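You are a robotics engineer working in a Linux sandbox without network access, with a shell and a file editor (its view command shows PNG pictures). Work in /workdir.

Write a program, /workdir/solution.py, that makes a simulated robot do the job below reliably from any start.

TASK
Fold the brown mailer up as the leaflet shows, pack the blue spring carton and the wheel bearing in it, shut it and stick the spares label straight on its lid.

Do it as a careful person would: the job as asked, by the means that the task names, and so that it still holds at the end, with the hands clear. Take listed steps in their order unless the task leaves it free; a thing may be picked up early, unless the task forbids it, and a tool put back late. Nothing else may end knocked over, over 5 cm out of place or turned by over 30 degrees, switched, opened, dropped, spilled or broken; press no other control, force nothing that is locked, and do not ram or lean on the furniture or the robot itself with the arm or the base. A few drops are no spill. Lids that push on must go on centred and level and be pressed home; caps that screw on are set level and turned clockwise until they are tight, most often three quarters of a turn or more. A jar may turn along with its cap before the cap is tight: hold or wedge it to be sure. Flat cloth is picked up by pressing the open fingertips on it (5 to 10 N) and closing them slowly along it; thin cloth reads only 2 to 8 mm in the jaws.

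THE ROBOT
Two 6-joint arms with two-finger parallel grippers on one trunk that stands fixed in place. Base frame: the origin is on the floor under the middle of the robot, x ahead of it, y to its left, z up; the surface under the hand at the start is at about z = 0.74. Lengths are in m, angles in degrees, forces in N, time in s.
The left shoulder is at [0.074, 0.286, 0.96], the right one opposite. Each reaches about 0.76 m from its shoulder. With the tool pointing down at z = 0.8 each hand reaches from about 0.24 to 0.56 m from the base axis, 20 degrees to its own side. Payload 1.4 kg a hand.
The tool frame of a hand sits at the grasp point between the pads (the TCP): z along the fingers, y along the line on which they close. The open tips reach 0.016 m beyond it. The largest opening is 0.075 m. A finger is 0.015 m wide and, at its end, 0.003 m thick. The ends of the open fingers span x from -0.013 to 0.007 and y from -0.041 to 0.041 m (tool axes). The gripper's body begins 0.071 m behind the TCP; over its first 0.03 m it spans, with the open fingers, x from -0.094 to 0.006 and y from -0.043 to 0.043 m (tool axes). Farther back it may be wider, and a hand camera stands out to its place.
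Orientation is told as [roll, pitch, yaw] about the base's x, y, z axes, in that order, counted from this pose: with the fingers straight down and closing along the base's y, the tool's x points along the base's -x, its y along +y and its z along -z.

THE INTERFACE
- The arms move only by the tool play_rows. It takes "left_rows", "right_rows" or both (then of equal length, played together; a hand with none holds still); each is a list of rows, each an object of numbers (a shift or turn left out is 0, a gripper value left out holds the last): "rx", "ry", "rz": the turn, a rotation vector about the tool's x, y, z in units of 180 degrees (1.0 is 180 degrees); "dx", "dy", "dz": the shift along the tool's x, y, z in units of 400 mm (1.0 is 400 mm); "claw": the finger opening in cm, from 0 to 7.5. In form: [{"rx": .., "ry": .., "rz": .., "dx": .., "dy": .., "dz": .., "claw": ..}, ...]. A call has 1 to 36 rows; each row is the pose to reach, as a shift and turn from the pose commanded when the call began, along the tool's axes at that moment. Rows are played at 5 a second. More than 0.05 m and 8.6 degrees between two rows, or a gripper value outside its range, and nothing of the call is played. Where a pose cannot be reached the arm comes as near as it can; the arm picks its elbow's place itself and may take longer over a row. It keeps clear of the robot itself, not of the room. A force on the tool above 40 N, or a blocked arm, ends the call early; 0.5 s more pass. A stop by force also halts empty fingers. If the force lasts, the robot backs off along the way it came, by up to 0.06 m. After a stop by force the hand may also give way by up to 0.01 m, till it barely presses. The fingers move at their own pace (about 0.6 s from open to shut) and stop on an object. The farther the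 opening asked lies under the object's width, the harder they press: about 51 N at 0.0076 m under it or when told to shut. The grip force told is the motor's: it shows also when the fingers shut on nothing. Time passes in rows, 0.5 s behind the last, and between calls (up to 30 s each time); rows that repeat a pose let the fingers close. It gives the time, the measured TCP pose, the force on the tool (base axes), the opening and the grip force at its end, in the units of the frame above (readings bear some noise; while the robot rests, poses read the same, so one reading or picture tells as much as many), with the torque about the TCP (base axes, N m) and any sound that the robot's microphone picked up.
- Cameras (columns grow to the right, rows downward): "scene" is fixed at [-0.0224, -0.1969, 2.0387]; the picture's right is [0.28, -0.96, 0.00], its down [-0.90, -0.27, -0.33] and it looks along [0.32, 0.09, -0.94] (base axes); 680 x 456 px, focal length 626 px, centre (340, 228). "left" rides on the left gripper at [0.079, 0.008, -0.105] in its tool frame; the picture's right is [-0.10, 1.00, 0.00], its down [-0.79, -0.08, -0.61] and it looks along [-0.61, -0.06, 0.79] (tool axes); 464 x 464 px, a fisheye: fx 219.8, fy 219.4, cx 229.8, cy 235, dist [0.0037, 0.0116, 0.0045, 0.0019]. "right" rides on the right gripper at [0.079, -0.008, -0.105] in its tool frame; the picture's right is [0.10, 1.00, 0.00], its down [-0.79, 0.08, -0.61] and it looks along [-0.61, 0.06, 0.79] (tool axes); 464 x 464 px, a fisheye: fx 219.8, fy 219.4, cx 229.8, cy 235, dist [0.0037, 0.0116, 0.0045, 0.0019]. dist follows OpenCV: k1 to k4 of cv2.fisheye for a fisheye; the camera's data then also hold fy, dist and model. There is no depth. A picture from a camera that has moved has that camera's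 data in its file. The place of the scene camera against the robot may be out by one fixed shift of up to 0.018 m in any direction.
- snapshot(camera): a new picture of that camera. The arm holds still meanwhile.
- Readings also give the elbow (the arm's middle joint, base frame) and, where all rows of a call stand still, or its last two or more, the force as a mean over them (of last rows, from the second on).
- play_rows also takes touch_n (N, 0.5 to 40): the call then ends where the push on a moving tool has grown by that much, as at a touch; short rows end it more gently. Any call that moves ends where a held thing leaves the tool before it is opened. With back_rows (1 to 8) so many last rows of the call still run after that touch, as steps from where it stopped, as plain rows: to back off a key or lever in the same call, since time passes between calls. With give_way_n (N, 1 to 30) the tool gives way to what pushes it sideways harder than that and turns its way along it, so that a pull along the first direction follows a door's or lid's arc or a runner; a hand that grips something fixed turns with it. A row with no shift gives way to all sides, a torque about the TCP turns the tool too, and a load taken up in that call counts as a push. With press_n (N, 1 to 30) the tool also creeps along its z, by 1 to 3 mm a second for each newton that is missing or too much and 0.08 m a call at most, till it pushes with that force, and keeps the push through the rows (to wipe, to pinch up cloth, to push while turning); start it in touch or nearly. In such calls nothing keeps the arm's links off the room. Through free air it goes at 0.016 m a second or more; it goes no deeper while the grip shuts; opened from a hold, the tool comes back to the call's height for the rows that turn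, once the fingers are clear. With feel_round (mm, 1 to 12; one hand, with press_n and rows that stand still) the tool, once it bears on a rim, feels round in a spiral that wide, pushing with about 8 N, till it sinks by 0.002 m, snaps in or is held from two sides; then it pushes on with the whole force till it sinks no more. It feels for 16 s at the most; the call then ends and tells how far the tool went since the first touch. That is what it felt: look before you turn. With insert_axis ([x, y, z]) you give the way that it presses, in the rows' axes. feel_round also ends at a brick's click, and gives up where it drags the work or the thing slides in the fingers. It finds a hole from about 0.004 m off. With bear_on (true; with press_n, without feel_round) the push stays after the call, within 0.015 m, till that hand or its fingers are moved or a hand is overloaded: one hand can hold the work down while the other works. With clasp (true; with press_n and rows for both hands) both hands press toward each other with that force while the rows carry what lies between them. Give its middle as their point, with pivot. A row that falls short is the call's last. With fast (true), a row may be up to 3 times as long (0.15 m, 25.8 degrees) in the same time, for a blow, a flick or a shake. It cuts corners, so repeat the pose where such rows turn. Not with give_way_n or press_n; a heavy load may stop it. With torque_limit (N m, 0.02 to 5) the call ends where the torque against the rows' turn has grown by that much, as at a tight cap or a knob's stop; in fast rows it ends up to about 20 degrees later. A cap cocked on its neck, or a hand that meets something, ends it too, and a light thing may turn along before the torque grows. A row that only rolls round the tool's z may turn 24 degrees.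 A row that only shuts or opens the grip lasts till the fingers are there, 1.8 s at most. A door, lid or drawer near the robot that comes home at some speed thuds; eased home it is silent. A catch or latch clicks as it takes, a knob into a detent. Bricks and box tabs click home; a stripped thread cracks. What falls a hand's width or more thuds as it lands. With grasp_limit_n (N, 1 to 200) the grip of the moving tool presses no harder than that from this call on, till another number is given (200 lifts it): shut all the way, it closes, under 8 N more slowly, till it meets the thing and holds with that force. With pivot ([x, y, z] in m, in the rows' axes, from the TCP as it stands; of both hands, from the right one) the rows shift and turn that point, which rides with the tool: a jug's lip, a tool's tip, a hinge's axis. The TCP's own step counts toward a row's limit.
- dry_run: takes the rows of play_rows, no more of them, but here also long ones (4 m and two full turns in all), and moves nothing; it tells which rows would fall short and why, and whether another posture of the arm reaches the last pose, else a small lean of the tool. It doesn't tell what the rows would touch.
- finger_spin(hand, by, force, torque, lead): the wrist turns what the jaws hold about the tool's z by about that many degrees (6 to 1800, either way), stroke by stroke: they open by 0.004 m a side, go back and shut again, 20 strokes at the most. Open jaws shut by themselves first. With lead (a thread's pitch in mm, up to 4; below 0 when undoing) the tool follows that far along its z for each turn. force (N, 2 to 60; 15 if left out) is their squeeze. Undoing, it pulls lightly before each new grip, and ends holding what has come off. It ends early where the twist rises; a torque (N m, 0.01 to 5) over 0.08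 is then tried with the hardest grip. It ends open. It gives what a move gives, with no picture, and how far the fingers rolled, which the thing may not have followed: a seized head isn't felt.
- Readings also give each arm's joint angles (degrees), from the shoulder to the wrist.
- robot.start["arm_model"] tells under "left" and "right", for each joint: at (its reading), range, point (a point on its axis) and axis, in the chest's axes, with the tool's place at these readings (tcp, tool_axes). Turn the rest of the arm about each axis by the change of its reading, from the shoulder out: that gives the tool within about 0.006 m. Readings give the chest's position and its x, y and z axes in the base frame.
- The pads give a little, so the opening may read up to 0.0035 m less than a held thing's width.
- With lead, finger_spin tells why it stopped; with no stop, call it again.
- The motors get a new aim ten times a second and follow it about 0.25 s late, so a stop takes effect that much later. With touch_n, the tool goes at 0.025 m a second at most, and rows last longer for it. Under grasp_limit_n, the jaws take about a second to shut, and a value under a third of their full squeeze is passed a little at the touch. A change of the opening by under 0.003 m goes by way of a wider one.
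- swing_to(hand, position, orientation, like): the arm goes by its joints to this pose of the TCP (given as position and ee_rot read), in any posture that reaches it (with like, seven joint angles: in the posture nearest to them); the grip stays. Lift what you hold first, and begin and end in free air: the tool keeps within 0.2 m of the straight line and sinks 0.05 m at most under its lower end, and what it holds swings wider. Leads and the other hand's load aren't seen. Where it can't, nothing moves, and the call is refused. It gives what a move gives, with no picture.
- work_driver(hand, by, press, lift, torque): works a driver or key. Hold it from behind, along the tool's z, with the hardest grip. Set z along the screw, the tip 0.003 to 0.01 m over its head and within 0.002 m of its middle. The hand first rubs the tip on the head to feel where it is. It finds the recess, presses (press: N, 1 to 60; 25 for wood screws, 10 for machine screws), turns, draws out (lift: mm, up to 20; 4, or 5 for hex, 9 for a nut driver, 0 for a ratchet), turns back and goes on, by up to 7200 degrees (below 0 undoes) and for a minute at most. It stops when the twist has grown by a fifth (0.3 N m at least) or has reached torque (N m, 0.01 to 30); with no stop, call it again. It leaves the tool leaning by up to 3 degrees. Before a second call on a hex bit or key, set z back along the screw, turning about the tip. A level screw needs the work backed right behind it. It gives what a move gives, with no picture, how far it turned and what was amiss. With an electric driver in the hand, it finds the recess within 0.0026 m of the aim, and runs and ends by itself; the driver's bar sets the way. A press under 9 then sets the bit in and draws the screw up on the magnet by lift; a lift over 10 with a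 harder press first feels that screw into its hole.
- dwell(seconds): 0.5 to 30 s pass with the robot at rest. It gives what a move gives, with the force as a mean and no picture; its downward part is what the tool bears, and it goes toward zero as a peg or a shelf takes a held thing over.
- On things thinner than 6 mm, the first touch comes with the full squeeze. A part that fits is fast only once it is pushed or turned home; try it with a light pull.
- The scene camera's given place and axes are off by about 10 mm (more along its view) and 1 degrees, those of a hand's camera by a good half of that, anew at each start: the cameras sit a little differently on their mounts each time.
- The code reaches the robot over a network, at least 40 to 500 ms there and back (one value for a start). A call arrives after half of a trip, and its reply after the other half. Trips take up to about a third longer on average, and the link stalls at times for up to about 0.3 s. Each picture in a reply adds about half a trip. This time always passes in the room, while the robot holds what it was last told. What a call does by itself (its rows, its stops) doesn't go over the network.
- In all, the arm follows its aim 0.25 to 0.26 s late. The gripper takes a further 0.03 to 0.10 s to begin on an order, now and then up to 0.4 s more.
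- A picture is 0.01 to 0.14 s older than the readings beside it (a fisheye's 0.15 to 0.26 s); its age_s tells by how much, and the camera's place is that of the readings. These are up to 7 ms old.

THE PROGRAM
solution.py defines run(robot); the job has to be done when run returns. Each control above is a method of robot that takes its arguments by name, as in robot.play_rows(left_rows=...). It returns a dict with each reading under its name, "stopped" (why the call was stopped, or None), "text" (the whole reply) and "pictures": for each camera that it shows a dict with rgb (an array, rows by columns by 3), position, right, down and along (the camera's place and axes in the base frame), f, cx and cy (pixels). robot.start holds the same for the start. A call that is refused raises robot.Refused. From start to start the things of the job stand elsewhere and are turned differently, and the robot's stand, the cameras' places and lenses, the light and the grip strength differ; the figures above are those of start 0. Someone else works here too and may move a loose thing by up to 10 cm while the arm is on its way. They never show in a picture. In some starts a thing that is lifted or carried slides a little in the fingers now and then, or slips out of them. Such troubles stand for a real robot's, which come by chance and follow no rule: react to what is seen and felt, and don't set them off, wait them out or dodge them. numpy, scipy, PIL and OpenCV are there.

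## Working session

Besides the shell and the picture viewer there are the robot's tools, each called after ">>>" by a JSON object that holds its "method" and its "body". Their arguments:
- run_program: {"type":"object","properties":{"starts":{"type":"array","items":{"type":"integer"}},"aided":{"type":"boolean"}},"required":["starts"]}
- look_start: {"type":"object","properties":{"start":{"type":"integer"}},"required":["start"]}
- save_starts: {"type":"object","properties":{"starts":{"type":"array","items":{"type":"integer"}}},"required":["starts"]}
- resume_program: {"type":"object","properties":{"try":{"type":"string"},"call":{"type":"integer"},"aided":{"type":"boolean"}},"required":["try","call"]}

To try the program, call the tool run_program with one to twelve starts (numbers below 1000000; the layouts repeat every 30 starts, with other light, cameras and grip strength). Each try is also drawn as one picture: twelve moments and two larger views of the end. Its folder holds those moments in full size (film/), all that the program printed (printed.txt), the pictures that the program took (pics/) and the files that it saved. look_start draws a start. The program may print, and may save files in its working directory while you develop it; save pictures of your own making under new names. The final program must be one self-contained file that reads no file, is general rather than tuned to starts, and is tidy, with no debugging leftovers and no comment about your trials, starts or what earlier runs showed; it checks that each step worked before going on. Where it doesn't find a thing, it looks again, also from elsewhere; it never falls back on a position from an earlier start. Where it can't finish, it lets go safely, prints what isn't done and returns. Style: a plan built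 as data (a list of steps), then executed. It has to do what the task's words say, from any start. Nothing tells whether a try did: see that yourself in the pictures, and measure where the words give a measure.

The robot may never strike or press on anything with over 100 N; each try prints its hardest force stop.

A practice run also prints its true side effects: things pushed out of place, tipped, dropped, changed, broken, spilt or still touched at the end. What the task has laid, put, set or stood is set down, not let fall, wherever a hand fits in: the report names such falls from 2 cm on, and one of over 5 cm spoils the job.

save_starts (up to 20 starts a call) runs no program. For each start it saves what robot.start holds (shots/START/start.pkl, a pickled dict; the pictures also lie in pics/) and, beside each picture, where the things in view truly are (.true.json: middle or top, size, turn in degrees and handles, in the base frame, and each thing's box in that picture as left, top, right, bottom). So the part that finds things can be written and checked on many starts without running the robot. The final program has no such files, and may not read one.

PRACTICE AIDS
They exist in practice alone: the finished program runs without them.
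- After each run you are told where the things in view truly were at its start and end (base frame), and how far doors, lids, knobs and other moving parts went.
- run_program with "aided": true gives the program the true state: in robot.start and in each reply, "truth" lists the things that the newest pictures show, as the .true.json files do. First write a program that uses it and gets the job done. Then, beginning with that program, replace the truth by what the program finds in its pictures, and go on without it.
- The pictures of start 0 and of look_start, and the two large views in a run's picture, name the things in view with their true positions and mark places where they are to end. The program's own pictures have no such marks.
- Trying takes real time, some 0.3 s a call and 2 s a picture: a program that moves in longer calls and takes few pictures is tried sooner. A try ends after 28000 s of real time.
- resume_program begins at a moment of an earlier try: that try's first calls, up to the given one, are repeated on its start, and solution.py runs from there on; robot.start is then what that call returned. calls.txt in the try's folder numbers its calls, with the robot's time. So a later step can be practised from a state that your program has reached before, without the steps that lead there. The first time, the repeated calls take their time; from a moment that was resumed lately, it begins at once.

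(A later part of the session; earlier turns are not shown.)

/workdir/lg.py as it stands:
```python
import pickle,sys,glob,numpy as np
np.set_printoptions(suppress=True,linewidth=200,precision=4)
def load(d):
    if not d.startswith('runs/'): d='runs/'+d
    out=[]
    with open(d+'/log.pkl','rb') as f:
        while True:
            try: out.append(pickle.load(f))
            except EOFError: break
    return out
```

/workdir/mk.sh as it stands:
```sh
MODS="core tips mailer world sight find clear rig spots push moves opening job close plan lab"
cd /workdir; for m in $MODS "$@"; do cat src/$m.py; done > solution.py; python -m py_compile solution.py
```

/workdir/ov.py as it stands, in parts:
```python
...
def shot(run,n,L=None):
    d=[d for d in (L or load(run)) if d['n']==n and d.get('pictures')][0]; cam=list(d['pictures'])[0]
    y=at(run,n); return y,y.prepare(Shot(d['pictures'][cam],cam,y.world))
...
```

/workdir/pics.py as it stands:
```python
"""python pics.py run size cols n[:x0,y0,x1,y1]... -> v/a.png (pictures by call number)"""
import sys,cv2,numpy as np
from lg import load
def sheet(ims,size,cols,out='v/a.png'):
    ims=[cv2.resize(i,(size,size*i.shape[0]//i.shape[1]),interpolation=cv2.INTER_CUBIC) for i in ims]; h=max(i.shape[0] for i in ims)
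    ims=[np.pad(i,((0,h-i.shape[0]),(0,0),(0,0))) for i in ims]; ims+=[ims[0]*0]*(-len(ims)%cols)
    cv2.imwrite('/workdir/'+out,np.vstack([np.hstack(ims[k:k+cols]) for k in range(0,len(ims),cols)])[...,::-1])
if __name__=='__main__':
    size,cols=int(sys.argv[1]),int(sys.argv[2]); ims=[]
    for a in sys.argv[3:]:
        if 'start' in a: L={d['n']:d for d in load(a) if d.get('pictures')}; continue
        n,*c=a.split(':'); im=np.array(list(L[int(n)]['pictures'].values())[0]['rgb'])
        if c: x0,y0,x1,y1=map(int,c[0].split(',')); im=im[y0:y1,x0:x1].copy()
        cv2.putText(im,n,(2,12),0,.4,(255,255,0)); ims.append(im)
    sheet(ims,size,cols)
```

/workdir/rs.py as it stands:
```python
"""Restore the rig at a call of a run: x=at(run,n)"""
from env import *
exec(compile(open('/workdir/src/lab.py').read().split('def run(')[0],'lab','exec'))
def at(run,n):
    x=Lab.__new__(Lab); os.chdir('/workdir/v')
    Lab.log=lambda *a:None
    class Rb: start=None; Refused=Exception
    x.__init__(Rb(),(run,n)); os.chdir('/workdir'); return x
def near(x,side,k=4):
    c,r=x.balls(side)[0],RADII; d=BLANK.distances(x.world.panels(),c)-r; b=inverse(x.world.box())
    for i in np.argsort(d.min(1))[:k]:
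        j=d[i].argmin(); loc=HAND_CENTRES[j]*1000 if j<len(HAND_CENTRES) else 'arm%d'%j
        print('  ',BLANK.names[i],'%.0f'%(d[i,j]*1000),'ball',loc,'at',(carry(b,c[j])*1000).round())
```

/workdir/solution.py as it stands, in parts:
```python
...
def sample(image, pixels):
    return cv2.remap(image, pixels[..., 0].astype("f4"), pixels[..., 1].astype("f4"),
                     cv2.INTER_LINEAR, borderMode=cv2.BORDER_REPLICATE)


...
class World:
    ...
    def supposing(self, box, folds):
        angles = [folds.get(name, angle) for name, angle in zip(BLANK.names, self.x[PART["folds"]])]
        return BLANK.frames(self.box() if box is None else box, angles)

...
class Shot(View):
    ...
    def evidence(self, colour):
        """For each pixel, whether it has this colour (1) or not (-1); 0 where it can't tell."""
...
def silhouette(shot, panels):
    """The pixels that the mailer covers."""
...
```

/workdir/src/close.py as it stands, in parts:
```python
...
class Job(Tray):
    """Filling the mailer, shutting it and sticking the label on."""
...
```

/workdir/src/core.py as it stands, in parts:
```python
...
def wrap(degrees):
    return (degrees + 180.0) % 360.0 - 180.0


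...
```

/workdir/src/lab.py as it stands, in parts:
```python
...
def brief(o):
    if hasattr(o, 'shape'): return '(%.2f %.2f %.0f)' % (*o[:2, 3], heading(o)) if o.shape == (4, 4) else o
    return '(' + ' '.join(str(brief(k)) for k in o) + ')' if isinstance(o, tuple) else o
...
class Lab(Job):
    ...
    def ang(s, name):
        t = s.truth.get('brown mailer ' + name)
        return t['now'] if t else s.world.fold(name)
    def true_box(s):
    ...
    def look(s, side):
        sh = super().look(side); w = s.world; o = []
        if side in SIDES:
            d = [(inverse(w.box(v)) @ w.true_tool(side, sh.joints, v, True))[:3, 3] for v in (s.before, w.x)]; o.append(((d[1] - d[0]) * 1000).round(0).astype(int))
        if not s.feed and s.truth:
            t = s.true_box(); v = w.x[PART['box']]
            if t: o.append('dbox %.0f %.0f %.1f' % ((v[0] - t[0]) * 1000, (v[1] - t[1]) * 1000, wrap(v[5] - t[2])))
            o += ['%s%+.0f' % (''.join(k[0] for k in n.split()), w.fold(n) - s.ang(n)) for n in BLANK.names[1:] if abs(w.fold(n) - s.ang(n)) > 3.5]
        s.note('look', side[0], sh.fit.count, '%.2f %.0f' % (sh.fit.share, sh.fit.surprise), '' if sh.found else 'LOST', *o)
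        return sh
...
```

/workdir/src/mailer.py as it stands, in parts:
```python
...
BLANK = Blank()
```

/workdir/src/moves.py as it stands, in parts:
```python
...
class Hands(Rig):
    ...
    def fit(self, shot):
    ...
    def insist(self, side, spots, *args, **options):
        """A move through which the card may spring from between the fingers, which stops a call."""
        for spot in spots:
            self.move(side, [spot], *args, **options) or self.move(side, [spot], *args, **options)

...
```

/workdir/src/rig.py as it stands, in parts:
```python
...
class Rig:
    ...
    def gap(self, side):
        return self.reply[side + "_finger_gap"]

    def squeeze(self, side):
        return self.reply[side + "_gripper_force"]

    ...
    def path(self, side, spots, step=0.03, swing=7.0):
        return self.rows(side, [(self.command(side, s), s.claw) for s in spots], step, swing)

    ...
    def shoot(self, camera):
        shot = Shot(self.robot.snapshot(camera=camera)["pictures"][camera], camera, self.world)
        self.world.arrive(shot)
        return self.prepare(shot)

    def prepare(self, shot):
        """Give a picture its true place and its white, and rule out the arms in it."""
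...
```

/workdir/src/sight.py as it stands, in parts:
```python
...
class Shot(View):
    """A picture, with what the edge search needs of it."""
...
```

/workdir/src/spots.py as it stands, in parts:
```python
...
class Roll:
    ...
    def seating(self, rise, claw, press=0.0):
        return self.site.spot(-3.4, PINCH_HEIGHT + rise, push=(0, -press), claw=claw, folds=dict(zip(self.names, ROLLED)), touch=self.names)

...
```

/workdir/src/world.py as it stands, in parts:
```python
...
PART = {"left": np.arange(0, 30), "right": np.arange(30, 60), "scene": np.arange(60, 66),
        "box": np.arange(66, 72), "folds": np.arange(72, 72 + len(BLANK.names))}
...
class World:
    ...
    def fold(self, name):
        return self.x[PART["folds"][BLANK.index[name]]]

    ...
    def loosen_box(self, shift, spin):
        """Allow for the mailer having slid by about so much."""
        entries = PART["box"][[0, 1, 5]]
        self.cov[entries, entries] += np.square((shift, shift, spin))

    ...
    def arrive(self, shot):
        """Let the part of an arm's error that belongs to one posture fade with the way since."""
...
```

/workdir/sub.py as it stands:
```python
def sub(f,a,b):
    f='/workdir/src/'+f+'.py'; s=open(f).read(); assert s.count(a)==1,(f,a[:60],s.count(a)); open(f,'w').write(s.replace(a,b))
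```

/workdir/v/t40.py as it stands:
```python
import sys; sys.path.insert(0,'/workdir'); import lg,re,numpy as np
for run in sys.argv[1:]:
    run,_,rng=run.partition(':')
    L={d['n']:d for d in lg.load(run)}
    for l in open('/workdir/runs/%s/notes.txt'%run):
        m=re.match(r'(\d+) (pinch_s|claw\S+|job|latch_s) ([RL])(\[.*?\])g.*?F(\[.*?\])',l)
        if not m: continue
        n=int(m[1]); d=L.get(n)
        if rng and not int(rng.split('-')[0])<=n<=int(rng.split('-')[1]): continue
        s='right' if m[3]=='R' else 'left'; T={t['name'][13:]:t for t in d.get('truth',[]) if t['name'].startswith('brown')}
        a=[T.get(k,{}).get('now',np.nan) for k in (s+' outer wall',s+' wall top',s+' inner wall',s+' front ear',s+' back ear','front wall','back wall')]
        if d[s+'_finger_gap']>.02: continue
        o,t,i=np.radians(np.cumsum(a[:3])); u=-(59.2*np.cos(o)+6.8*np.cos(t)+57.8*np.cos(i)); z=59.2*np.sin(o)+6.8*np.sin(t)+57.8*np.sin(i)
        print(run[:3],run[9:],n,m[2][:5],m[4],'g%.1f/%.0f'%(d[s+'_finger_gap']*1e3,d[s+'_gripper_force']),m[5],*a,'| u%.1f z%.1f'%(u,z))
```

```bash
cd /workdir; python v/t40.py 050_start2; tail -5 runs/050_start2/notes.txt; echo; sed -n '/^35[0-9] /,/^386 /p' runs/044_start18/notes.txt | cut -c1-200 | head -70
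```

```text
050 2 232 pinch [89 2 23] g8.2/42 [1 -1 0] 89.9 70.6 109.5 89.5 nan 86.0 87.1 | u6.3 z3.7
050 2 233 pinch [89 2 23] g12.6/0 [1 0 0] 89.9 69.4 109.2 89.5 nan 86.0 87.1 | u7.8 z3.8
050 2 234 pinch [89 2 23] g8.9/29 [1 -1 0] 90.0 70.6 109.5 89.6 nan 86.0 87.1 | u6.3 z3.7
050 2 235 pinch [89 2 23] g12.5/0 [0 0 0] 89.8 69.6 109.1 89.5 nan 86.0 87.1 | u7.7 z3.8
050 2 236 pinch [88 1 23] g8.8/28 [-1 1 1] 89.9 70.9 109.2 89.5 nan 86.0 87.1 | u6.3 z3.6
050 2 237 pinch [89 2 23] g12.7/0 [1 0 0] 89.8 69.7 108.6 89.5 nan 86.0 87.1 | u8.1 z3.8
050 2 238 pinch [89 2 23] g9.0/9 [0 0 0] 90.0 69.6 110.4 89.6 nan 86.0 86.4 | u6.4 z3.8
050 2 239 pinch [88 0 20] g9.1/9 [0 0 9] 89.8 75.1 105.1 89.5 nan 86.0 86.5 | u6.4 z3.2
050 2 240 pinch [89 -1 18] g17.1/0 [2 -1 0] 89.6 79.6 99.6 89.5 nan 86.0 86.6 | u7.5 z2.7
050 2 245 latch [72 0 77] g0.1/42 [0 0 1] 89.6 79.6 99.6 89.5 nan 86.0 86.6 | u7.5 z2.7
050 2 246 latch [75 -4 55] g0.1/42 [0 0 7] 89.7 80.5 98.7 89.5 nan 86.0 86.7 | u7.5 z2.6
050 2 247 latch [73 -1 87] g0.1/42 [1 0 -1] 89.6 80.5 98.7 89.5 nan 86.0 86.7 | u7.5 z2.6
246 latch_s R[75 -4 55]g0/42F[0 0 7] click, click
247 latch_s R[73 -1 87]g0/42F[1 0 -1]
248 look s 77 0.94 1 dbox -15 -1 0.2
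248 end
248 label true [534. 150. 13.] -19.2

350 look r 62 0.94 1 [0 -3 1] dbox -6 3 0.2 rwt-8 rlw-5
350 ## t810 shut the lid
351 hold_do L[-54 43 188]g2/60F[1 1 1]
352 let_go L[-53 1 216]g56/0F[0 2 -1] bw=85
355 look r 53 0.90 5 [-1 -3 0] dbox -3 3 0.6 tf-8 rwt-8 rlw-5
356 trace R[-1 70 197]g56/0F[-2 5 1] bw=87
357 trace R[-3 44 196]g56/0F[0 2 1] l=8 tf=55
358 trace R[-2 26 183]g56/0F[-1 4 2] l=12 tf=70
359 trace R[-2 2 162]g56/0F[-2 3 3] bw=91 l=20 tf=81
360 look r 62 0.67 5 [1 1 0] dbox -4 4 0.3 tf-17 rwt-8 rlw-5
362 look l 29 0.94 2 [2 2 0] dbox -6 6 0.2 fw+4 tf-17 rwt-8 rlw-5
363 prop_ba L[4 133 13]g74/0F[-1 3 4]
364 prop_ba L[3 135 7]g73/0F[0 1 14]
365 trace R[2 -14 134]g56/0F[-1 3 3] l=35 tf=88
366 look r 28 0.48 1 LOST [0 0 0] dbox -6 6 0.4 fw+4 l+5 tf-12 rwt-8 rlw-5
367 trace R[2 -19 127]g44/1F[2 -4 3] l=40 tf=85 box 420 22 -85
368 trace R[2 -16 112]g44/1F[-1 1 3] l=49 tf=87 box 428 22 -85
369 trace R[3 -14 109]g44/1F[1 -4 3] tf=90
370 trace R[3 -16 105]g45/2F[0 0 3] l=53
371 look r 33 0.49 19 LOST [0 0 0] dbox -19 5 -0.7 fw+4 tf+16 rwt-8 rlw-5
372 trace R[3 -20 94]g44/2F[-1 -1 2] l=61
373 trace R[3 -25 85]g44/1F[0 -1 2] l=67
374 trace R[1 -28 80]g44/1F[0 -2 2] fw=86 l=69 tf=87
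375 look r 37 0.71 10 [-1 -3 -1] dbox -17 5 -0.4 bw-10 l+9 rwt-8 rlw-5
376 press_l R[-2 -49 84]g60/0F[1 -1 1] l=74 tf=51
377 press_l R[-2 -53 67]g60/0F[0 0 7] l=85 tf=36
378 press_l R[-2 -53 66]g60/0F[2 -2 9] tf=30
379 press_l R[-3 -51 107]g60/1F[-1 1 -1] l=61 tf=41
379 TIGHT l -5 back wall press_lid
380 press_l L[6 141 52]g74/0F[1 0 -1]
383 look s 101 0.81 26 dbox -26 11 0.2
383 ## t883 take the label
383 chose label_way ((right label -1 45 0 0.0) 54 52 -45) 10 other arm
385 look r 82 0.71 49 [-12 -17 0] dbox -16 6 1.2 fw-10 bw-19 l+36 tf+38 rfe+6 rwt-7
385 see feeder r NO
385 ## t888 Trouble while trying to take the label: the feeder isn't where it was
386 back_of R[237 -132 109]g30/0F[-1 0 -1] l=52 tf=50 low=87 box 433 18 -80
```

```bash
cd /workdir && cat > e7.py <<'E'
from sub import sub
sub('job','''        width = 1000 * self.gap(side)
        for _ in range(6):
            self.insist(side, [roll.seating(rise, width + 4.5)], rest=2, grasp_limit_n=8)
            self.insist(side, [roll.seating(rise, width)], rest=7)
            if 1000 * self.gap(side) < width + 1 and self.squeeze(side) < 14:
                break
''','''        width, slack = 1000 * self.gap(side), 0.35
        for _ in range(7):
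            self.insist(side, [roll.seating(rise, width + 4.5)], rest=2, grasp_limit_n=8)
            self.insist(side, [roll.seating(rise, width + slack)], rest=7)
            loose, tight = 1000 * self.gap(side) > width + 1.1, self.squeeze(side) > 14
            if not loose and not tight:
                break
            slack += 0.25 * (tight - loose)
''')
E
python e7.py; for r in 044_start0 042_start1 042_start5; do echo == $r; sed -n '/shut the lid/,/take the label/p' runs/$r/notes.txt | cut -c1-130; done
```

```text
== 044_start0
410 ## t1021 shut the lid
411 hold_do L[-53 44 189]g2/51F[1 0 0]
412 let_go L[-53 3 225]g56/0F[-1 1 -1]
415 look r 59 0.97 3 [1 -2 0] dbox -8 2 2.3 lwt-4 rwt-6 rlw-7
416 trace R[2 73 197]g56/0F[-1 4 1] fw=85
417 trace R[-1 44 192]g56/0F[-1 4 2] l=9 tf=61
418 trace R[-1 27 179]g56/0F[-1 3 2] bw=87 l=13 tf=73
419 trace R[-1 4 161]g56/0F[-1 3 3] bw=91 l=20 tf=82
420 look r 77 0.97 23 [2 2 2] dbox -10 4 1.8 lwt-4 rwt-6 rlw-7
422 look l 35 0.95 1 [0 1 0] dbox -10 4 1.7 lwt-5 rwt-6 rlw-7
422 TIGHT l 0 joint 6 prop_back
423 prop_ba L[11 128 14]g74/0F[0 4 1]
423 TIGHT l 0 joint 6 prop_back
424 prop_ba L[9 131 6]g74/0F[0 0 11]
425 trace R[2 -15 137]g57/0F[0 0 3] l=35 tf=84
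426 look r 50 0.93 5 [0 -1 0] dbox -10 4 1.7 lwt-5 rwt-6 rlw-7
427 trace R[2 -21 127]g45/1F[1 -3 3] l=40 box 420 5 -87
428 trace R[3 -18 112]g44/0F[0 -2 3] l=50 tf=87 box 426 5 -87
429 trace R[3 -15 108]g44/2F[1 -4 4] tf=95
430 trace R[3 -17 104]g44/2F[-1 -1 4] l=53 tf=96
431 look r 42 0.79 14 [0 -3 -1] dbox -16 5 1.1 bw-8 l+11 lwt-5 rwt-6 rlw-7
432 trace R[3 -19 104]g44/2F[2 -6 3]
433 look r 44 0.81 9 [1 -3 0] dbox -14 5 1.0 bw-6 l+8 lwt-5 rwt-6 rlw-7
434 trace R[3 -18 103]g44/2F[2 -6 3] tf=102
435 look r 43 0.96 6 [-1 -3 0] dbox -11 5 0.9 l+5 tf+8 lwt-5 rwt-6 rlw-7
436 trace R[3 -23 92]g44/1F[0 -1 2] l=59 tf=108
437 trace R[3 -26 85]g44/0F[-1 -1 1] l=65
438 trace R[2 -28 81]g44/1F[2 -3 2] l=68
439 look r 38 0.97 1 [0 -1 0] dbox -10 5 0.9 lwt-5 rwt-6 rlw-7
440 press_l R[-1 -43 86]g60/1F[1 -1 2] tf=100 low=88 liw=100
441 press_l R[-1 -48 62]g60/0F[-1 1 3] l=88 tf=91
442 press_l R[1 -52 57]g60/0F[0 1 5] l=91 tf=88 box 424 4 -86
443 press_l R[0 -52 105]g60/0F[0 2 -1]
444 press_l L[12 141 61]g74/0F[0 0 -1]
447 look s 132 0.99 1 dbox -10 4 0.7 lwt-5
447 ## t1104 take the label
== 042_start1
349 ## t748 shut the lid
350 hold_do L[-51 39 191]g2/53F[0 1 0]
351 let_go L[-50 -1 228]g55/0F[-1 0 -1]
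354 look r 32 0.94 5 [2 0 0] dbox -8 2 3.8 l+5 rlw-7
355 trace R[0 73 194]g56/0F[-1 3 0]
356 trace R[-1 40 190]g56/0F[-1 2 1] l=10 tf=61
357 trace R[-1 28 180]g56/0F[-2 4 2] l=14 tf=72
358 trace R[-1 2 159]g56/0F[-2 3 3] bw=91 l=23 tf=80
359 look r 55 0.71 11 [1 2 0] dbox -10 3 2.6 tf-10 rlw-7
361 look l 29 0.97 2 [1 0 0] dbox -10 5 2.4 tf-8 rlw-6
362 prop_ba L[7 123 10]g74/0F[1 5 0]
362 TIGHT l 0 left lid wing prop_back
363 prop_ba L[5 123 5]g74/0F[1 3 12]
364 trace R[1 -17 134]g57/0F[-1 2 2] l=38
365 look r 63 0.98 5 [1 -1 0] dbox -10 5 2.1 rlw-6
366 trace R[2 -23 126]g45/1F[0 -2 3] l=41 tf=84
367 trace R[2 -22 114]g44/1F[-1 -1 4] l=47 tf=95 box 412 28 -87
368 trace R[4 -17 105]g44/2F[1 -6 3] l=50 tf=105 box 414 27 -85
369 trace R[3 -17 100]g44/2F[-1 -1 3] l=53 tf=110
370 look r 44 0.52 3 LOST [0 0 0] dbox -12 6 0.4 rlw-6
371 trace R[3 -20 94]g44/1F[-1 -2 2] l=58
372 trace R[3 -24 85]g44/1F[0 -1 1] l=65
373 trace R[3 -28 79]g44/1F[0 -2 1] l=70 tf=107
374 look r 37 0.39 1 LOST [0 0 0] dbox -12 6 0.4 rlw-6
375 press_l R[0 -45 86]g60/1F[1 -1 2] tf=100
376 press_l R[1 -49 61]g60/1F[0 1 2] l=90 tf=90
377 press_l R[2 -51 58]g60/1F[0 0 5]
378 press_l R[2 -55 103]g60/0F[-1 1 -1]
379 press_l L[8 139 64]g74/0F[0 0 0]
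382 look s 122 0.99 1 dbox -10 5 1.2
382 ## t816 take the label
== 042_start5
358 ## t869 shut the lid
359 hold_do L[-53 42 190]g2/50F[1 -1 1]
360 let_go L[-53 0 223]g56/0F[0 1 -1]
363 look r 26 0.35 0 LOST [0 0 0] dbox -14 -12 -1.0 tf-4 rlw-8
364 look s 144 0.99 4 dbox -14 -9 -1.3
365 trace R[-1 74 197]g56/0F[-4 7 2]
366 trace R[-2 44 192]g56/0F[-1 4 1] l=10 tf=58
367 trace R[-1 25 179]g56/0F[-2 4 3] l=13 tf=73
368 trace R[-1 0 159]g56/0F[-2 4 3] bw=91 l=21 tf=81
369 look r 88 0.97 28 [0 3 1] dbox -15 -10 -1.3
371 look l 30 0.91 1 [0 -1 0] dbox -15 -10 -1.2
372 prop_ba L[6 124 13]g74/0F[-1 2 3]
373 prop_ba L[4 125 6]g74/0F[0 0 12]
374 trace R[1 -12 137]g56/0F[-2 2 3] l=33 tf=86
375 look r 61 0.97 7 [0 -1 1] dbox -14 -10 -1.3
376 trace R[2 -20 131]g44/1F[2 -4 3] l=38 tf=81 box 442 41 -86
377 trace R[6 -23 108]g44/2F[-2 0 3] l=53 tf=85 box 446 41 -85
378 trace R[7 -18 104]g44/2F[2 -6 3] tf=95
379 trace R[6 -18 99]g44/3F[-1 -1 4] l=55 tf=101
380 look r 80 0.99 7 [-5 -8 -1] dbox -12 -12 -1.4
381 !! stopped in the held thing left the tool; the commanded pose is now the
381 trace R[-1 -30 104]g44/2F[0 0 2] tf=88
382 look r 63 0.98 23 [0 0 0] dbox -13 -12 -1.4
383 trace R[9 -9 98]g44/2F[0 -4 4] tf=110 box 457 39 -79
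384 look r 94 0.98 2 [-7 -12 0] dbox -12 -14 -1.5
385 trace R[0 -22 91]g44/2F[-2 -1 2] l=61 tf=116
386 trace R[1 -25 83]g44/2F[0 -2 2] l=68
387 trace R[0 -27 78]g44/1F[-1 -2 1] l=72
388 look r 78 0.99 4 [0 1 -1] dbox -13 -14 -2.0 tf-12
389 press_l R[3 -40 84]g60/1F[1 -2 1] l=68 tf=100
390 press_l R[4 -44 59]g60/1F[-1 1 4] l=89 tf=90
391 press_l R[5 -47 56]g60/0F[-1 0 7] l=91 tf=88
392 press_l R[4 -47 103]g60/0F[-1 4 -1]
393 press_l L[10 139 58]g74/0F[0 0 -1]
396 look s 119 0.99 2 dbox -14 -10 -1.4
396 ## t955 take the label
```

```bash
cd /workdir && python ov.py 464 3 044_start18 360 362 366 371 375 383
```

```text
(no output)
```

View /workdir/v/a.png

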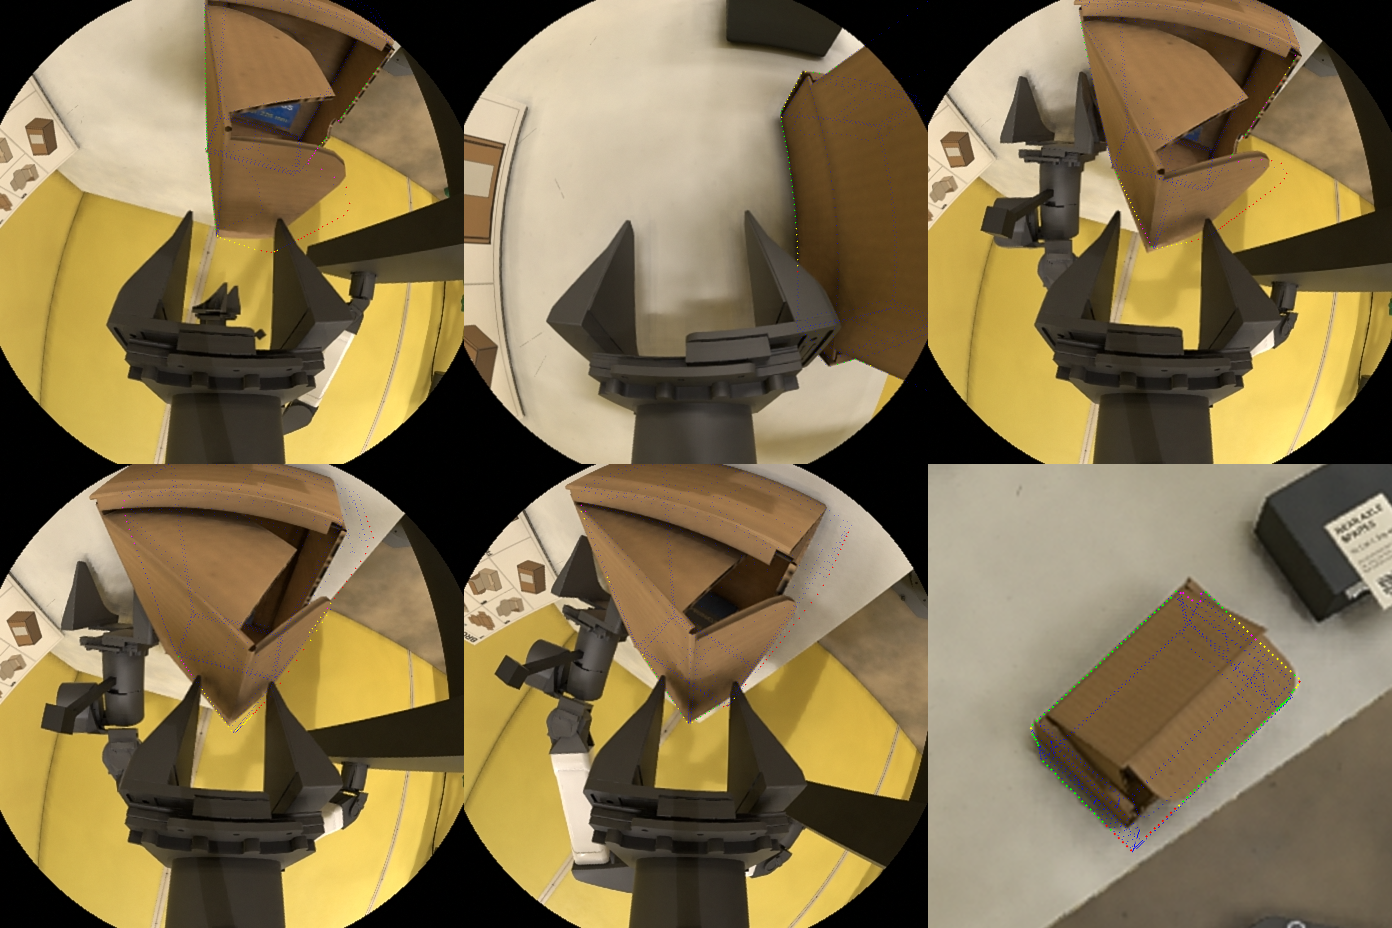

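```bash
cd /workdir && cat src/sight.py; cat ov.py; sed -n 1,163p src/world.py
```

```text
# ------------------------------------------------- following the mailer's edges

class Shot(View):
    """A picture, with what the edge search needs of it."""

    def __init__(self, data, camera, world):
        super().__init__(data)
        self.camera, self.given = camera, self.pose
        if camera in SIDES:
            self.joints = world.chains[camera].solve(self.given @ inverse(world.mounts[camera]))
        smooth = cv2.GaussianBlur(self.rgb.astype("f4"), (0, 0), 0.7)
        self.light, self.blue = smooth.mean(-1), smooth[..., 2].copy()
        self.warmth = np.log((smooth[..., 0] + 6) / (smooth[..., 2] + 6))
        self.smooth, self.white = smooth, None
        self.hidden = np.zeros(self.light.shape, "f4")

    def table_colour(self):
        """The colour of the bare table, if the picture shows much of it."""
        x, y = np.meshgrid(np.arange(0.34, 0.62, 0.01), np.arange(-0.5, 0.5, 0.01))
        pixels = self.project(np.stack([x, y, 0 * x + TABLE], -1))
        colours = sample(self.smooth, pixels)[self.inside(pixels) & (sample(self.hidden, pixels) == 0)]
        if len(colours) > 500:
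            low, high = np.percentile(colours[:, 2], (72, 92))
            return np.median(colours[(colours[:, 2] >= low) & (colours[:, 2] <= high)], 0)
        return np.full(3, 255.0)

    def rise(self, points, step):
        """How much paler the picture is a step beyond these points than a step before them; NaN where it can't tell."""
        pixels = [self.project(points + way) for way in (-step, step)]
        before, beyond = (np.where(self.inside(p) & (sample(self.hidden, p) == 0), sample(self.blue, p) + 5, np.nan) for p in pixels)
        return np.log(beyond / before)

    def hide(self, centres, radii):
        """Rule out what these balls cover."""
        local = carry(inverse(self.pose), centres)
        room = np.square(local).sum(1) - np.square(radii)
        ahead = room > np.square(radii)
        height, width = self.light.shape
        rays = self.rays(np.stack(np.meshgrid(np.arange(0.5, width, 2), np.arange(0.5, height, 2)), -1))
        covered = (rays @ local[ahead].T > np.sqrt(room[ahead])).any(-1)
        self.hidden = np.maximum(self.hidden, cv2.resize(covered.astype("f4"), (width, height)))

    def evidence(self, colour):
        """For each pixel, whether it has this colour (1) or not (-1); 0 where it can't tell."""
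        red, green, blue = np.moveaxis(np.log((self.smooth + 4) / (self.white + 4)), -1, 0)
        light = self.light / self.white.mean()
        lit = np.clip((light - 0.15) / 0.1, 0, 1)
        redness, warmth = red - green, red - blue
        if colour == "card":
            value = np.minimum.reduce([(redness - 0.09) / 0.03, (0.4 - redness) / 0.05, (0.62 - green + blue) / 0.1])
        elif colour == "pale":
            value = (0.07 - redness) / 0.04
        elif colour == "dark":
            value, lit = (0.48 - light) / 0.14, 1
        else:
            value = grey_closing((-warmth - 0.3) / 0.15, 9) if colour == "blue" else (redness - 0.33) / 0.1
            lit = np.clip((light - 0.08) / 0.08, 0, 1)
        return (np.clip(value, -1, 1) * lit * (1 - self.hidden)).astype("f4")

    def inside(self, pixels, margin=6):
        height, width = self.light.shape
        ok = (pixels > margin).all(-1) & (pixels < np.array([width, height]) - margin).all(-1)
        return ok & (np.linalg.norm(pixels - self.centre, axis=-1) < 228 if self.dist is not None else True)


class Edges:
    """The edges of the mailer that a picture should show, for one guess of the state."""

    def __init__(self, world, shot, x):
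        panels, camera = world.panels(x), world.camera(shot, x)
        eye, owners = camera[:3, 3], panels[BLANK.owner]
        axes = owners[:, :3, :3]
        local_eye = np.einsum("nji,nj->ni", axes, eye - owners[:, :3, 3])
        cut_seen = ((local_eye - BLANK.points) * BLANK.normals).sum(1) > 0
        level = np.where((local_eye[:, 2] > CARD / 2) != cut_seen, CARD, 0.0)
        points = np.einsum("nij,nj->ni", axes, BLANK.points + level[:, None] * UP) + owners[:, :3, 3]
        ways = np.einsum("nij,nj->ni", axes, np.cross(UP, BLANK.normals))
        into = np.einsum("nij,nj->ni", axes, -0.002 * BLANK.normals + (CARD / 2 - level[:, None]) * UP)
        to_camera = inverse(camera)
        pixels = shot.pixels(carry(to_camera, points))
        slopes = np.stack([(shot.pixels(carry(to_camera, points + 1e-5 * e)) - pixels) / 1e-5 for e in np.eye(3)], -1)
        along = np.einsum("nij,nj->ni", slopes, ways)
        across = np.c_[along[:, 1], -along[:, 0]] / (np.linalg.norm(along, axis=1, keepdims=True) + 1e-9)
        across *= -np.sign((across * np.einsum("nij,nj->ni", slopes, into)).sum(1))[:, None]

        def behind(offset):
            return BLANK.hits(panels, eye, shot.rays(pixels + offset * across) @ camera[:3, :3].T)[0]

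        own, near, far = behind(-1.2), behind(1.5), behind(5.0)
        keep = shot.inside(pixels) & (carry(to_camera, points)[:, 2] > 0) & (np.linalg.norm(along, axis=1) > 120)
        keep &= (own == BLANK.owner) & (near < 0) & (far < 0) & (sample(shot.hidden, pixels[None])[0] == 0)
        self.owner, self.pixels, self.across = BLANK.owner[keep], pixels[keep], across[keep]
        pull = np.einsum("ni,nij->nj", across, slopes)[keep]
        self.wrench = np.c_[pull, np.cross(points[keep], pull)]

    def jacobian(self, twists):
        return np.einsum("ni,nij->nj", self.wrench, twists[self.owner])

    def search(self, shot, reach):
        """How far across each edge the picture has it (pixels), and whether it was found."""
        ticks = np.arange(-np.ceil(reach.max()) - 3, np.ceil(reach.max()) + 3.01, 0.5)
        at = self.pixels[:, None] + self.across[:, None] * ticks[:, None]
        blue, warmth, light = sample(shot.blue, at), sample(shot.warmth, at), sample(shot.light, at)
        step = blue[:, 8:-4] - blue[:, 4:-8]
        ticks = ticks[6:-6]
        score = step * (warmth[:, :-12] - warmth[:, 12:] > 0.15) * (light[:, 12:] > light[:, :-12])
        score *= (light[:, :-12] > 0.2 * light[:, 12:]) * (np.abs(ticks) <= reach[:, None])
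        best = np.clip((score * np.exp(-0.5 * (ticks / reach[:, None]) ** 2)).argmax(1), 1, len(ticks) - 2)
        rows = np.arange(len(best))
        before, peak, after = (step[rows, best + k] for k in (-1, 0, 1))
        found = (score[rows, best] > 10) & (peak >= np.maximum(before, after) - 1)
        return ticks[best] + 0.5 * np.clip(0.5 * (before - after) / (before - 2 * peak + after - 1e-6), -1, 1), found


def silhouette(shot, panels):
    """The pixels that the mailer covers."""
    local = carry(inverse(shot.pose), BLANK.rim(panels))
    pixels = np.round(np.clip(shot.pixels(local), -500, 1200) * 4).astype(np.int32)
    outline = np.zeros(shot.light.shape, "f4")
    for k in range(len(BLANK.names)):
        rim = pixels[(BLANK.owner == k) & (local[:, 2] > 0)]
        if len(rim) > 2:
            cv2.fillPoly(outline, [rim], 1, shift=2)
    return outline


Fit = namedtuple("Fit", "x cov count share surprise")


def follow_edges(world, shot, x=None, limit=30.0):
    """Fit the state to a picture, beginning at x and searching so many pixels at the most.

    The fit tells how many edge points agree, their share of those that agree or disagree, and how unlikely the change is.
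    """
    x = world.x.copy() if x is None else x.copy()
    twists = world.twists(shot, x)
    for _ in range(7):
        edges = Edges(world, shot, x)
        if len(edges.owner) < 8:
            return Fit(world.x, world.cov, 0, 0.0, 0.0)
        jac = edges.jacobian(twists)
        doubt = np.sqrt(np.maximum(np.einsum("ni,ni->n", jac @ world.cov, jac), 0))
        reach = np.clip(2.5 * doubt + 2, 2.5, limit)
        offsets, found = edges.search(shot, reach)
        target, change = offsets + jac @ (x - world.x), x - world.x
        for scale in (1.0, 0.5, 0.25, 0.15, 0.15):
            weights = found / (1 + ((target - jac @ change) / np.maximum(0.7, scale * reach)) ** 2) / 1.5 ** 2
            cov = world.posterior(jac, weights)
            change = cov @ (jac.T * weights) @ target
        x, limit = world.x + change, max(3.0, min(limit, reach.max()) * 0.6)
    agree = found & (np.abs(target - jac @ change) < 1.2)
    inner, outer = sample(shot.evidence("card"), edges.pixels + edges.across * [[[-2.0]], [[4.0]]])
    disagree = ~agree & ((inner < -0.5) | (outer > 0.5))
    share = agree.sum() / (agree.sum() + disagree.sum() + 1)
    return Fit(x, cov, agree.sum(), share, change @ np.linalg.solve(world.cov, change))
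"""Overlay: python ov.py size cols run n [n...] [run n...] -> v/a.png ; n = call number of the look. Model after the look (true=1: true angles)"""
from rs import *
from pics import sheet
import sys
def overlay(x,sh,k=2):
    w=x.world; im=cv2.resize(sh.rgb.copy(),None,fx=k,fy=k,interpolation=cv2.INTER_CUBIC)
    loc=carry(inverse(w.camera(sh)),BLANK.rim(w.panels())); px=sh.pixels(loc)
    for p in px: cv2.circle(im,tuple(((p+.5)*k).astype(int)),0,(0,0,255),-1)
    e=Edges(w,sh,w.x); off,found=e.search(sh,np.full(len(e.owner),3.)) if len(e.owner) else ([],[])
    inner,outer=sample(sh.evidence('card'),e.pixels+e.across*[[[-2.]],[[4.]]]) if len(e.owner) else ([],[])
    for p,o,f,a,b in zip(e.pixels,off,found,inner,outer): cv2.circle(im,tuple(((p+.5)*k).astype(int)),1,(0,255,0) if f and abs(o)<1.2 else (255,0,0) if a<-.5 else (255,0,255) if b>.5 else (255,255,0),-1)
    if sh.dist is None:
        c=np.clip((sh.project(w.box()[:3,3])*k).astype(int),110*k,None); im=im[c[1]-110*k:c[1]+80*k,c[0]-95*k:c[0]+95*k]
    return im
def shot(run,n,L=None):
    d=[d for d in (L or load(run)) if d['n']==n and d.get('pictures')][0]; cam=list(d['pictures'])[0]
    y=at(run,n); return y,y.prepare(Shot(d['pictures'][cam],cam,y.world))
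if __name__=='__main__':
    ims=[]
    for a in sys.argv[3:]:
        if 'start' in a: run=a; L=load(run); continue
        x,sh=shot(run,int(a),L); ims.append(overlay(x,sh,2 if sh.dist is not None else 3))
    sheet(ims,int(sys.argv[1]),int(sys.argv[2]))


# --------------------------------------------------- what is known, and how well

STIFFNESS = np.array([80.0, 80.0, 80.0, 10.0, 10.0, 10.0])
OFFSET, SAG, BASE, MOUNT, DRIFT = slice(0, 6), slice(6, 12), slice(12, 18), slice(18, 24), slice(24, 30)
ARM_SPREAD = np.r_[[2.0] * 6, 0.01, 0.05, 0.1, 0.3, 0.4, 0.01, [0.002] * 3, [0.004] * 3,
                   [0.004] * 3, [0.008] * 3, [0.0008] * 3, [0.004] * 3]
ARM_SAG = np.array([0.0, 0.0, 0.0, 0.4, 0.0, 0.0])
PART = {"left": np.arange(0, 30), "right": np.arange(30, 60), "scene": np.arange(60, 66),
        "box": np.arange(66, 72), "folds": np.arange(72, 72 + len(BLANK.names))}


def twist(before, after):
    """The small motion from one frame to another, as shift and turn about the origin."""
    spin = after[:3, :3] @ before[:3, :3].T - np.eye(3)
    w = np.array([spin[2, 1] - spin[1, 2], spin[0, 2] - spin[2, 0], spin[1, 0] - spin[0, 1]]) / 2
    return np.r_[after[:3, 3] - before[:3, 3] - np.cross(w, before[:3, 3]), w]


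class World:
    """One Kalman filter over the arms' errors, the cameras' places and the mailer's shape."""

    def __init__(self, start):
        self.chains = {s: Chain(start, s) for s in SIDES}
        self.mounts = {s: inverse(tool_reading(start, s)) @ View(start["pictures"][s]).pose for s in SIDES}
        self.last_seen = {s: self.chains[s].at.copy() for s in SIDES}
        spread = np.r_[ARM_SPREAD, ARM_SPREAD, [0.012] * 3, [0.02] * 3, [1e-4] * 6, [0.1] * len(BLANK.names)]
        self.x = np.zeros(len(spread))
        self.cov = np.diag(spread ** 2)
        for side in SIDES:
            self.x[PART[side][SAG]] = ARM_SAG

    def box(self, x=None):
        v = (self.x if x is None else x)[PART["box"]]
        return frame(turn(UP, v[5]) @ turn((0, 1, 0), v[4]) @ turn((1, 0, 0), v[3]), v[:3] + TABLE * UP)

    def panels(self, x=None):
        return BLANK.frames(self.box(x), (self.x if x is None else x)[PART["folds"]])

    def supposing(self, box, folds):
        angles = [folds.get(name, angle) for name, angle in zip(BLANK.names, self.x[PART["folds"]])]
        return BLANK.frames(self.box() if box is None else box, angles)

    def fold(self, name):
        return self.x[PART["folds"][BLANK.index[name]]]

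    def forget(self, entries, values, spreads):
        self.x[entries] = values
        self.cov[entries, :] = self.cov[:, entries] = 0.0
        self.cov[entries, entries] = np.square(spreads)

    def put_box(self, x, y, yaw, shift=0.005, spin=2.0):
        self.forget(PART["box"], (x, y, 0, 0, 0, yaw), (shift, shift, 0.0007, 0.3, 0.3, spin))

    def loosen_box(self, shift, spin):
        """Allow for the mailer having slid by about so much."""
        entries = PART["box"][[0, 1, 5]]
        self.cov[entries, entries] += np.square((shift, shift, spin))

    def loosen_folds(self, bend):
        """Allow for the raised panels having bent by about so much."""
        entries = PART["folds"][np.abs(self.x[PART["folds"]]) > 3]
        entries = np.union1d(entries, PART["folds"][[BLANK.index["lid"]]])
        self.cov[entries, entries] += bend ** 2

    def loosened(self, shift, spin, bend):
        twin = copy(self)
        twin.cov = self.cov.copy()
        twin.loosen_box(shift, spin)
        twin.loosen_folds(bend)
        return twin

    def moved(self, box):
        """The state with the mailer at another place."""
        x = self.x.copy()
        x[PART["box"][[0, 1, 5]]] += (*(box - self.box())[:2, 3], wrap(heading(box) - heading(self.box())))
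        return x

    def put_fold(self, name, angle, spread):
        self.forget(PART["folds"][[BLANK.index[name]]], angle, spread)

    def joint_error(self, side, q, v):
        return v[OFFSET] + v[SAG] * self.chains[side].weight_torque(q)

    def nearness(self, side, q):
        return 0.9 * np.exp(-np.square(q - self.last_seen[side]).sum() / (2 * 25.0 ** 2))

    def true_tool(self, side, q, x=None, fresh=False):
        """Where the tool truly is at these joint readings."""
        v = (self.x if x is None else x)[PART[side]]
        drift = v[DRIFT] * (1.0 if fresh else self.nearness(side, q))
        return nudge(v[BASE]) @ self.chains[side].forward(q + self.joint_error(side, q, v)) @ nudge(drift)

    def readings_for(self, side, goal):
        """Joint readings at which the tool truly is at the goal."""
        chain, v = self.chains[side], self.x[PART[side]]
        goal = inverse(nudge(v[BASE])) @ goal
        q = chain.solve(goal) - v[OFFSET]
        exact = chain.solve(goal @ inverse(nudge(v[DRIFT] * self.nearness(side, q))))
        return exact - self.joint_error(side, exact - self.joint_error(side, q, v), v)

    def mount(self, side, x):
        v = x[PART[side]][MOUNT]
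        return frame(None, v[:3]) @ self.mounts[side] @ nudge(np.r_[0, 0, 0, v[3:]])

    def camera(self, shot, x=None):
        x = self.x if x is None else x
        if shot.camera == "scene":
            return shot.given @ nudge(x[PART["scene"]])
        return self.true_tool(shot.camera, shot.joints, x, True) @ self.mount(shot.camera, x)

    def arrive(self, shot):
        """Let the part of an arm's error that belongs to one posture fade with the way since."""
        if shot.camera in SIDES:
            keep, entries = self.nearness(shot.camera, shot.joints), PART[shot.camera][DRIFT]
            self.x[entries] *= keep
            self.cov[entries, :] *= keep
            self.cov[:, entries] *= keep
            self.cov[entries, entries] += (1 - keep ** 2) * ARM_SPREAD[DRIFT] ** 2
            self.last_seen[shot.camera] = shot.joints

    def twists(self, shot, x):
        """For each panel, how it moves against the camera with each entry of the state."""
        out = np.zeros((len(BLANK.names), 6, len(x)))
        camera, box, panels = self.camera(shot, x), self.box(x), self.panels(x)
        for k in np.r_[PART[shot.camera], PART["box"]]:
            y = x.copy()
            y[k] += 1e-5
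            moved = twist(box, self.box(y)) if k in PART["box"] else -twist(camera, self.camera(shot, y))
            out[:, :, k] = moved / 1e-5
        for k in range(1, len(panels)):
            axis = panels[k][:3, :3] @ BLANK.axes[k] * np.radians(1)
            out[BLANK.moved_by[:, k], :, PART["folds"][k]] = np.r_[
                np.cross(carry(panels[k], BLANK.pivots[k]), axis), axis]
        return out

    def posterior(self, jac, weights):
        return np.linalg.solve(np.eye(len(self.x)) + self.cov @ (jac.T * weights) @ jac, self.cov)

    def absorb(self, x, cov):
        self.x, self.cov = x, (cov + cov.T) / 2

    def see_fingertips(self, shot):
        """Fix a hand camera's place on its mount from the open fingertips in its picture."""
        side = shot.camera
        found, quality, corners = find_tips(shot, self.mount(side, self.x), side)
        if quality < 0.1:
            return False

        def expected(x):
            return shot.pixels(carry(inverse(self.mount(side, x)), corners)).ravel()

        x = self.x.copy()
        for _ in range(3):
            jac = np.zeros((4, len(x)))
            for k in PART[side][MOUNT]:
                jac[:, k] = (expected(x + 1e-5 * np.eye(len(x))[k]) - expected(x)) / 1e-5
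            weights = np.full(4, 0.3 ** -2)
            cov = self.posterior(jac, weights)
            x = self.x + cov @ (jac.T * weights) @ (found.ravel() - expected(x) + jac @ (x - self.x))
        self.absorb(x, cov)
        return True
```

```bash
cd /workdir && cat rs.py; cat > e8.py <<'E'
from sub import sub
sub('sight','''        self.light, self.blue = smooth.mean(-1), smooth[..., 2].copy()
''','''        self.light, self.green, self.blue = smooth.mean(-1), smooth[..., 1].copy(), smooth[..., 2].copy()
''')
sub('sight','''        self.smooth, self.white = smooth, None
''','''        self.smooth, self.white, self.card = smooth, None, None
''')
sub('sight','''        blue, warmth, light = sample(shot.blue, at), sample(shot.warmth, at), sample(shot.light, at)
        step = blue[:, 8:-4] - blue[:, 4:-8]
        ticks = ticks[6:-6]
        score = step * (warmth[:, :-12] - warmth[:, 12:] > 0.15) * (light[:, 12:] > light[:, :-12])
''','''        green, blue, warmth, light, card = (sample(layer, at) for layer in (shot.green, shot.blue, shot.warmth, shot.light, shot.card))
        step = np.maximum(blue[:, 8:-4] - blue[:, 4:-8], green[:, 8:-4] - green[:, 4:-8])
        ticks = ticks[6:-6]
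        leaves_card = (warmth[:, :-12] - warmth[:, 12:] > 0.15) | (card[:, :-12] - card[:, 12:] > 1.5)
        score = step * leaves_card * (light[:, 12:] > light[:, :-12])
''')
sub('sight','''sample(shot.evidence("card"), edges.pixels''','''sample(shot.card, edges.pixels''')
sub('rig','''        shot.white = self.whites[shot.camera]
''','''        shot.white = self.whites[shot.camera]
        shot.card = shot.evidence("card")
''')
sub('moves','''        evidence = shot.evidence("card")

        def gain(shape):
            change = (silhouette(shot, self.world.supposing(None, shape)) - outline) * evidence
''','''
        def gain(shape):
            change = (silhouette(shot, self.world.supposing(None, shape)) - outline) * shot.card
''')
E
cp solution.py /tmp/sol_old.py; python e8.py; sh mk.sh; grep -n 'evidence(' src/*.py | grep -v "^src/[xyz]" | cut -c1-170
```

```text
"""Restore the rig at a call of a run: x=at(run,n)"""
from env import *
exec(compile(open('/workdir/src/lab.py').read().split('def run(')[0],'lab','exec'))
def at(run,n):
    x=Lab.__new__(Lab); os.chdir('/workdir/v')
    Lab.log=lambda *a:None
    class Rb: start=None; Refused=Exception
    x.__init__(Rb(),(run,n)); os.chdir('/workdir'); return x
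def near(x,side,k=4):
    c,r=x.balls(side)[0],RADII; d=BLANK.distances(x.world.panels(),c)-r; b=inverse(x.world.box())
    for i in np.argsort(d.min(1))[:k]:
        j=d[i].argmin(); loc=HAND_CENTRES[j]*1000 if j<len(HAND_CENTRES) else 'arm%d'%j
        print('  ',BLANK.names[i],'%.0f'%(d[i,j]*1000),'ball',loc,'at',(carry(b,c[j])*1000).round())
src/close.py:227:        if sample(shot.evidence("dark"), shot.project(carry(self.things["feeder"].pose, disc(0.02, 0)))[None]).mean() < -0.4:
src/find.py:61:    seen = sample(shot.evidence(looks.colour), pixels) * (shot.inside(pixels, 1) & (local[..., 2] > 0))
src/rig.py:222:        shot.card = shot.evidence("card")
src/sight.py:45:    def evidence(self, colour):
```

```bash
cd /workdir && cat env.py | head -20; cat > v/t41.py <<'E'
"""Replay looks from the state before them: fold errors and box error. python v/t41.py run a b [loosen]"""
import sys; sys.path.insert(0,'/workdir')
from rs import *
def replay(run,a,b,loose=0):
    L=load(run)
    for d in L:
        n=d['n']
        if a<=n<=b and d.get('pictures') and d['what']=='snapshot':
            x=at(run,n-1); cam=list(d['pictures'])[0]; x.note=lambda *a:None
            if loose: x.world.loosen_box(loose,1.5)
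            sh=Shot(d['pictures'][cam],cam,x.world); x.world.arrive(sh); x.prepare(sh); Job.fit(x,sh)
            x.truth={t['name']:t for t in d['truth']}; w=x.world; t=x.true_box(); v=w.x[PART['box']]
            print(run,n,cam[0],sh.fit.count,'%.2f %.0f'%(sh.fit.share,sh.fit.surprise),'dbox %.0f %.0f %.1f' % ((v[0] - t[0]) * 1000, (v[1] - t[1]) * 1000, wrap(v[5] - t[2])) if t else '',
              *['%s%+.0f' % (''.join(k[0] for k in m.split()), w.fold(m) - x.ang(m)) for m in BLANK.names[1:] if abs(w.fold(m) - x.ang(m)) > 3.5 and 'top' not in m])
if __name__=='__main__':
    for s in sys.argv[2:]:
        r,a,b=s.split(':'); replay(r,int(a),int(b),float(sys.argv[1]))
E
python v/t41.py 0.005 044_start18:355:383 044_start0:415:447 042_start1:354:382 042_start5:363:396
```

```text
import os,sys,pickle,re,numpy as np
np.set_printoptions(suppress=True,linewidth=200,precision=4)
for n in open('/workdir/mk.sh').read().split():
    pass
MODS=re.search(r'MODS="([^"]*)"',open('/workdir/mk.sh').read()).group(1).split()
for m in MODS: exec(compile(open('/workdir/src/%s.py'%m).read(),m,'exec'))
from lg import load
def world_at(log,n):
    r=[r for r in log if r['n']<=n]
    w=World(log[0]); w.x=r[-1]['x'].copy(); w.last_seen=r[-1]['last_seen']
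    c=[a['cov'] for a in r if a.get('cov') is not None]
    if c: w.cov=c[-1].astype(float)
    return w
044_start18 355 r 78 0.96 5 dbox -2 4 1.3 rlw-5
044_start18 360 r 83 0.97 26 dbox -5 4 0.5 rlw-5
044_start18 362 l 30 0.94 1 dbox -6 6 0.2 fw+4 tf-17 rlw-5
044_start18 366 r 52 0.88 9 dbox -8 5 0.4 bw-4 l+4 rlw-5
044_start18 371 r 41 0.84 17 dbox -9 8 1.1 tf+4 rlw-5
044_start18 375 r 54 0.87 3 dbox -15 71 -4.8 tf+17 rlw-5
044_start18 383 s 100 0.80 17 dbox -26 11 0.1
044_start0 415 r 63 0.94 3 dbox -7 0 2.1 tf-6 rlw-7
044_start0 420 r 78 0.99 20 dbox -10 4 1.5 rlw-7
044_start0 422 l 30 0.91 1 dbox -10 4 1.1 rlw-7
044_start0 426 r 64 0.98 5 dbox -9 5 1.3 rlw-7
044_start0 431 r 50 0.86 15 dbox -10 5 1.0 rlw-7
044_start0 433 r 47 0.82 14 dbox -13 4 0.9 bw-4 l+4 rlw-7
044_start0 435 r 54 0.98 6 dbox -9 4 0.8 rlw-7
044_start0 439 r 42 0.98 1 dbox -10 5 0.9 rlw-7
044_start0 447 s 130 0.98 1 dbox -10 4 0.7
042_start1 354 r 48 0.94 3 dbox -9 -0 4.0 bw-4 l+6 rlw-7
042_start1 359 r 79 0.99 12 dbox -11 7 1.6 rlw-7
042_start1 361 l 31 0.97 1 dbox -10 5 1.9 tf-9 rlw-6
042_start1 365 r 66 0.99 2 dbox -9 7 1.5 rlw-6
042_start1 370 r 62 0.98 3 dbox -7 5 1.2 tf-5 rlw-6
042_start1 374 r 47 0.98 2 dbox -8 7 1.1 rlw-6
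042_start1 382 s 122 0.99 0 dbox -10 5 1.2
042_start5 363 r 47 0.61 14 dbox -1 -11 0.2 bw-13 l+18 tf-4 rlw-8
042_start5 364 s 146 0.99 3 dbox -14 -9 -1.4
042_start5 369 r 94 0.99 19 dbox -19 -8 -1.1
042_start5 371 l 27 0.93 0 dbox -13 -9 -1.5
042_start5 375 r 64 0.97 7 dbox -14 -9 -1.5
042_start5 380 r 79 0.99 11 dbox -12 -12 -1.5
042_start5 382 r 73 0.99 24 dbox -14 -11 -1.4
042_start5 384 r 95 0.98 22 dbox -12 -14 -1.7
042_start5 388 r 75 0.99 2 dbox -14 -13 -1.7 tf-12
042_start5 396 s 119 0.99 1 dbox -14 -10 -1.4
```

```bash
cd /workdir && python ov.py 640 2 042_start5 363 369 044_start0 415 433; sed -n '/def find_mailer/,/def has_station/p' src/opening.py | head -90
```

```text
    def find_mailer(self, *cameras):
        """Look with one camera after another till one shows the mailer, and search for it unless a hand has it."""
        if not any(self.look(camera).found for camera in (*cameras, "scene")) and not self.holder:
            self.search_mailer()

    def survey(self):
        """Fit the arms and the cameras to each other by views of the blank, then find everything else."""
        shots = []
        for side in SIDES:
            self.world.see_fingertips(Shot(self.robot.start["pictures"][side], side, self.world))
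            self.park(side)
        self.search_mailer()
        for side in SIDES:
            x, y, _ = carry(self.world.box(), BALANCE)
            for ahead, *rest in ((0, 0.94, -25, -8), (0.02, 0.89, 20, -20, -20)):
                self.go(side, lookout(side, np.clip(x + ahead, 0.34, 0.45), np.clip(0.125 - SIGN[side] * y, 0, 0.3), *rest), 3)
                shots.append(self.look(side))
            self.park(side)
        shots = [self.look("scene"), self.shoot("left"), self.shoot("right"), *shots]
        for shot in shots:
            shot.pose, shot.white = self.world.camera(shot), self.whites[shot.camera]
        for name in REGIONS:
            self.search(name, shots)
        self.map_table(shots)
        self.station = need(self.choose([placed(*p) for p in STATIONS], self.station_margin, 0.0125), "there is no room to fold")

    def has_station(self):
```

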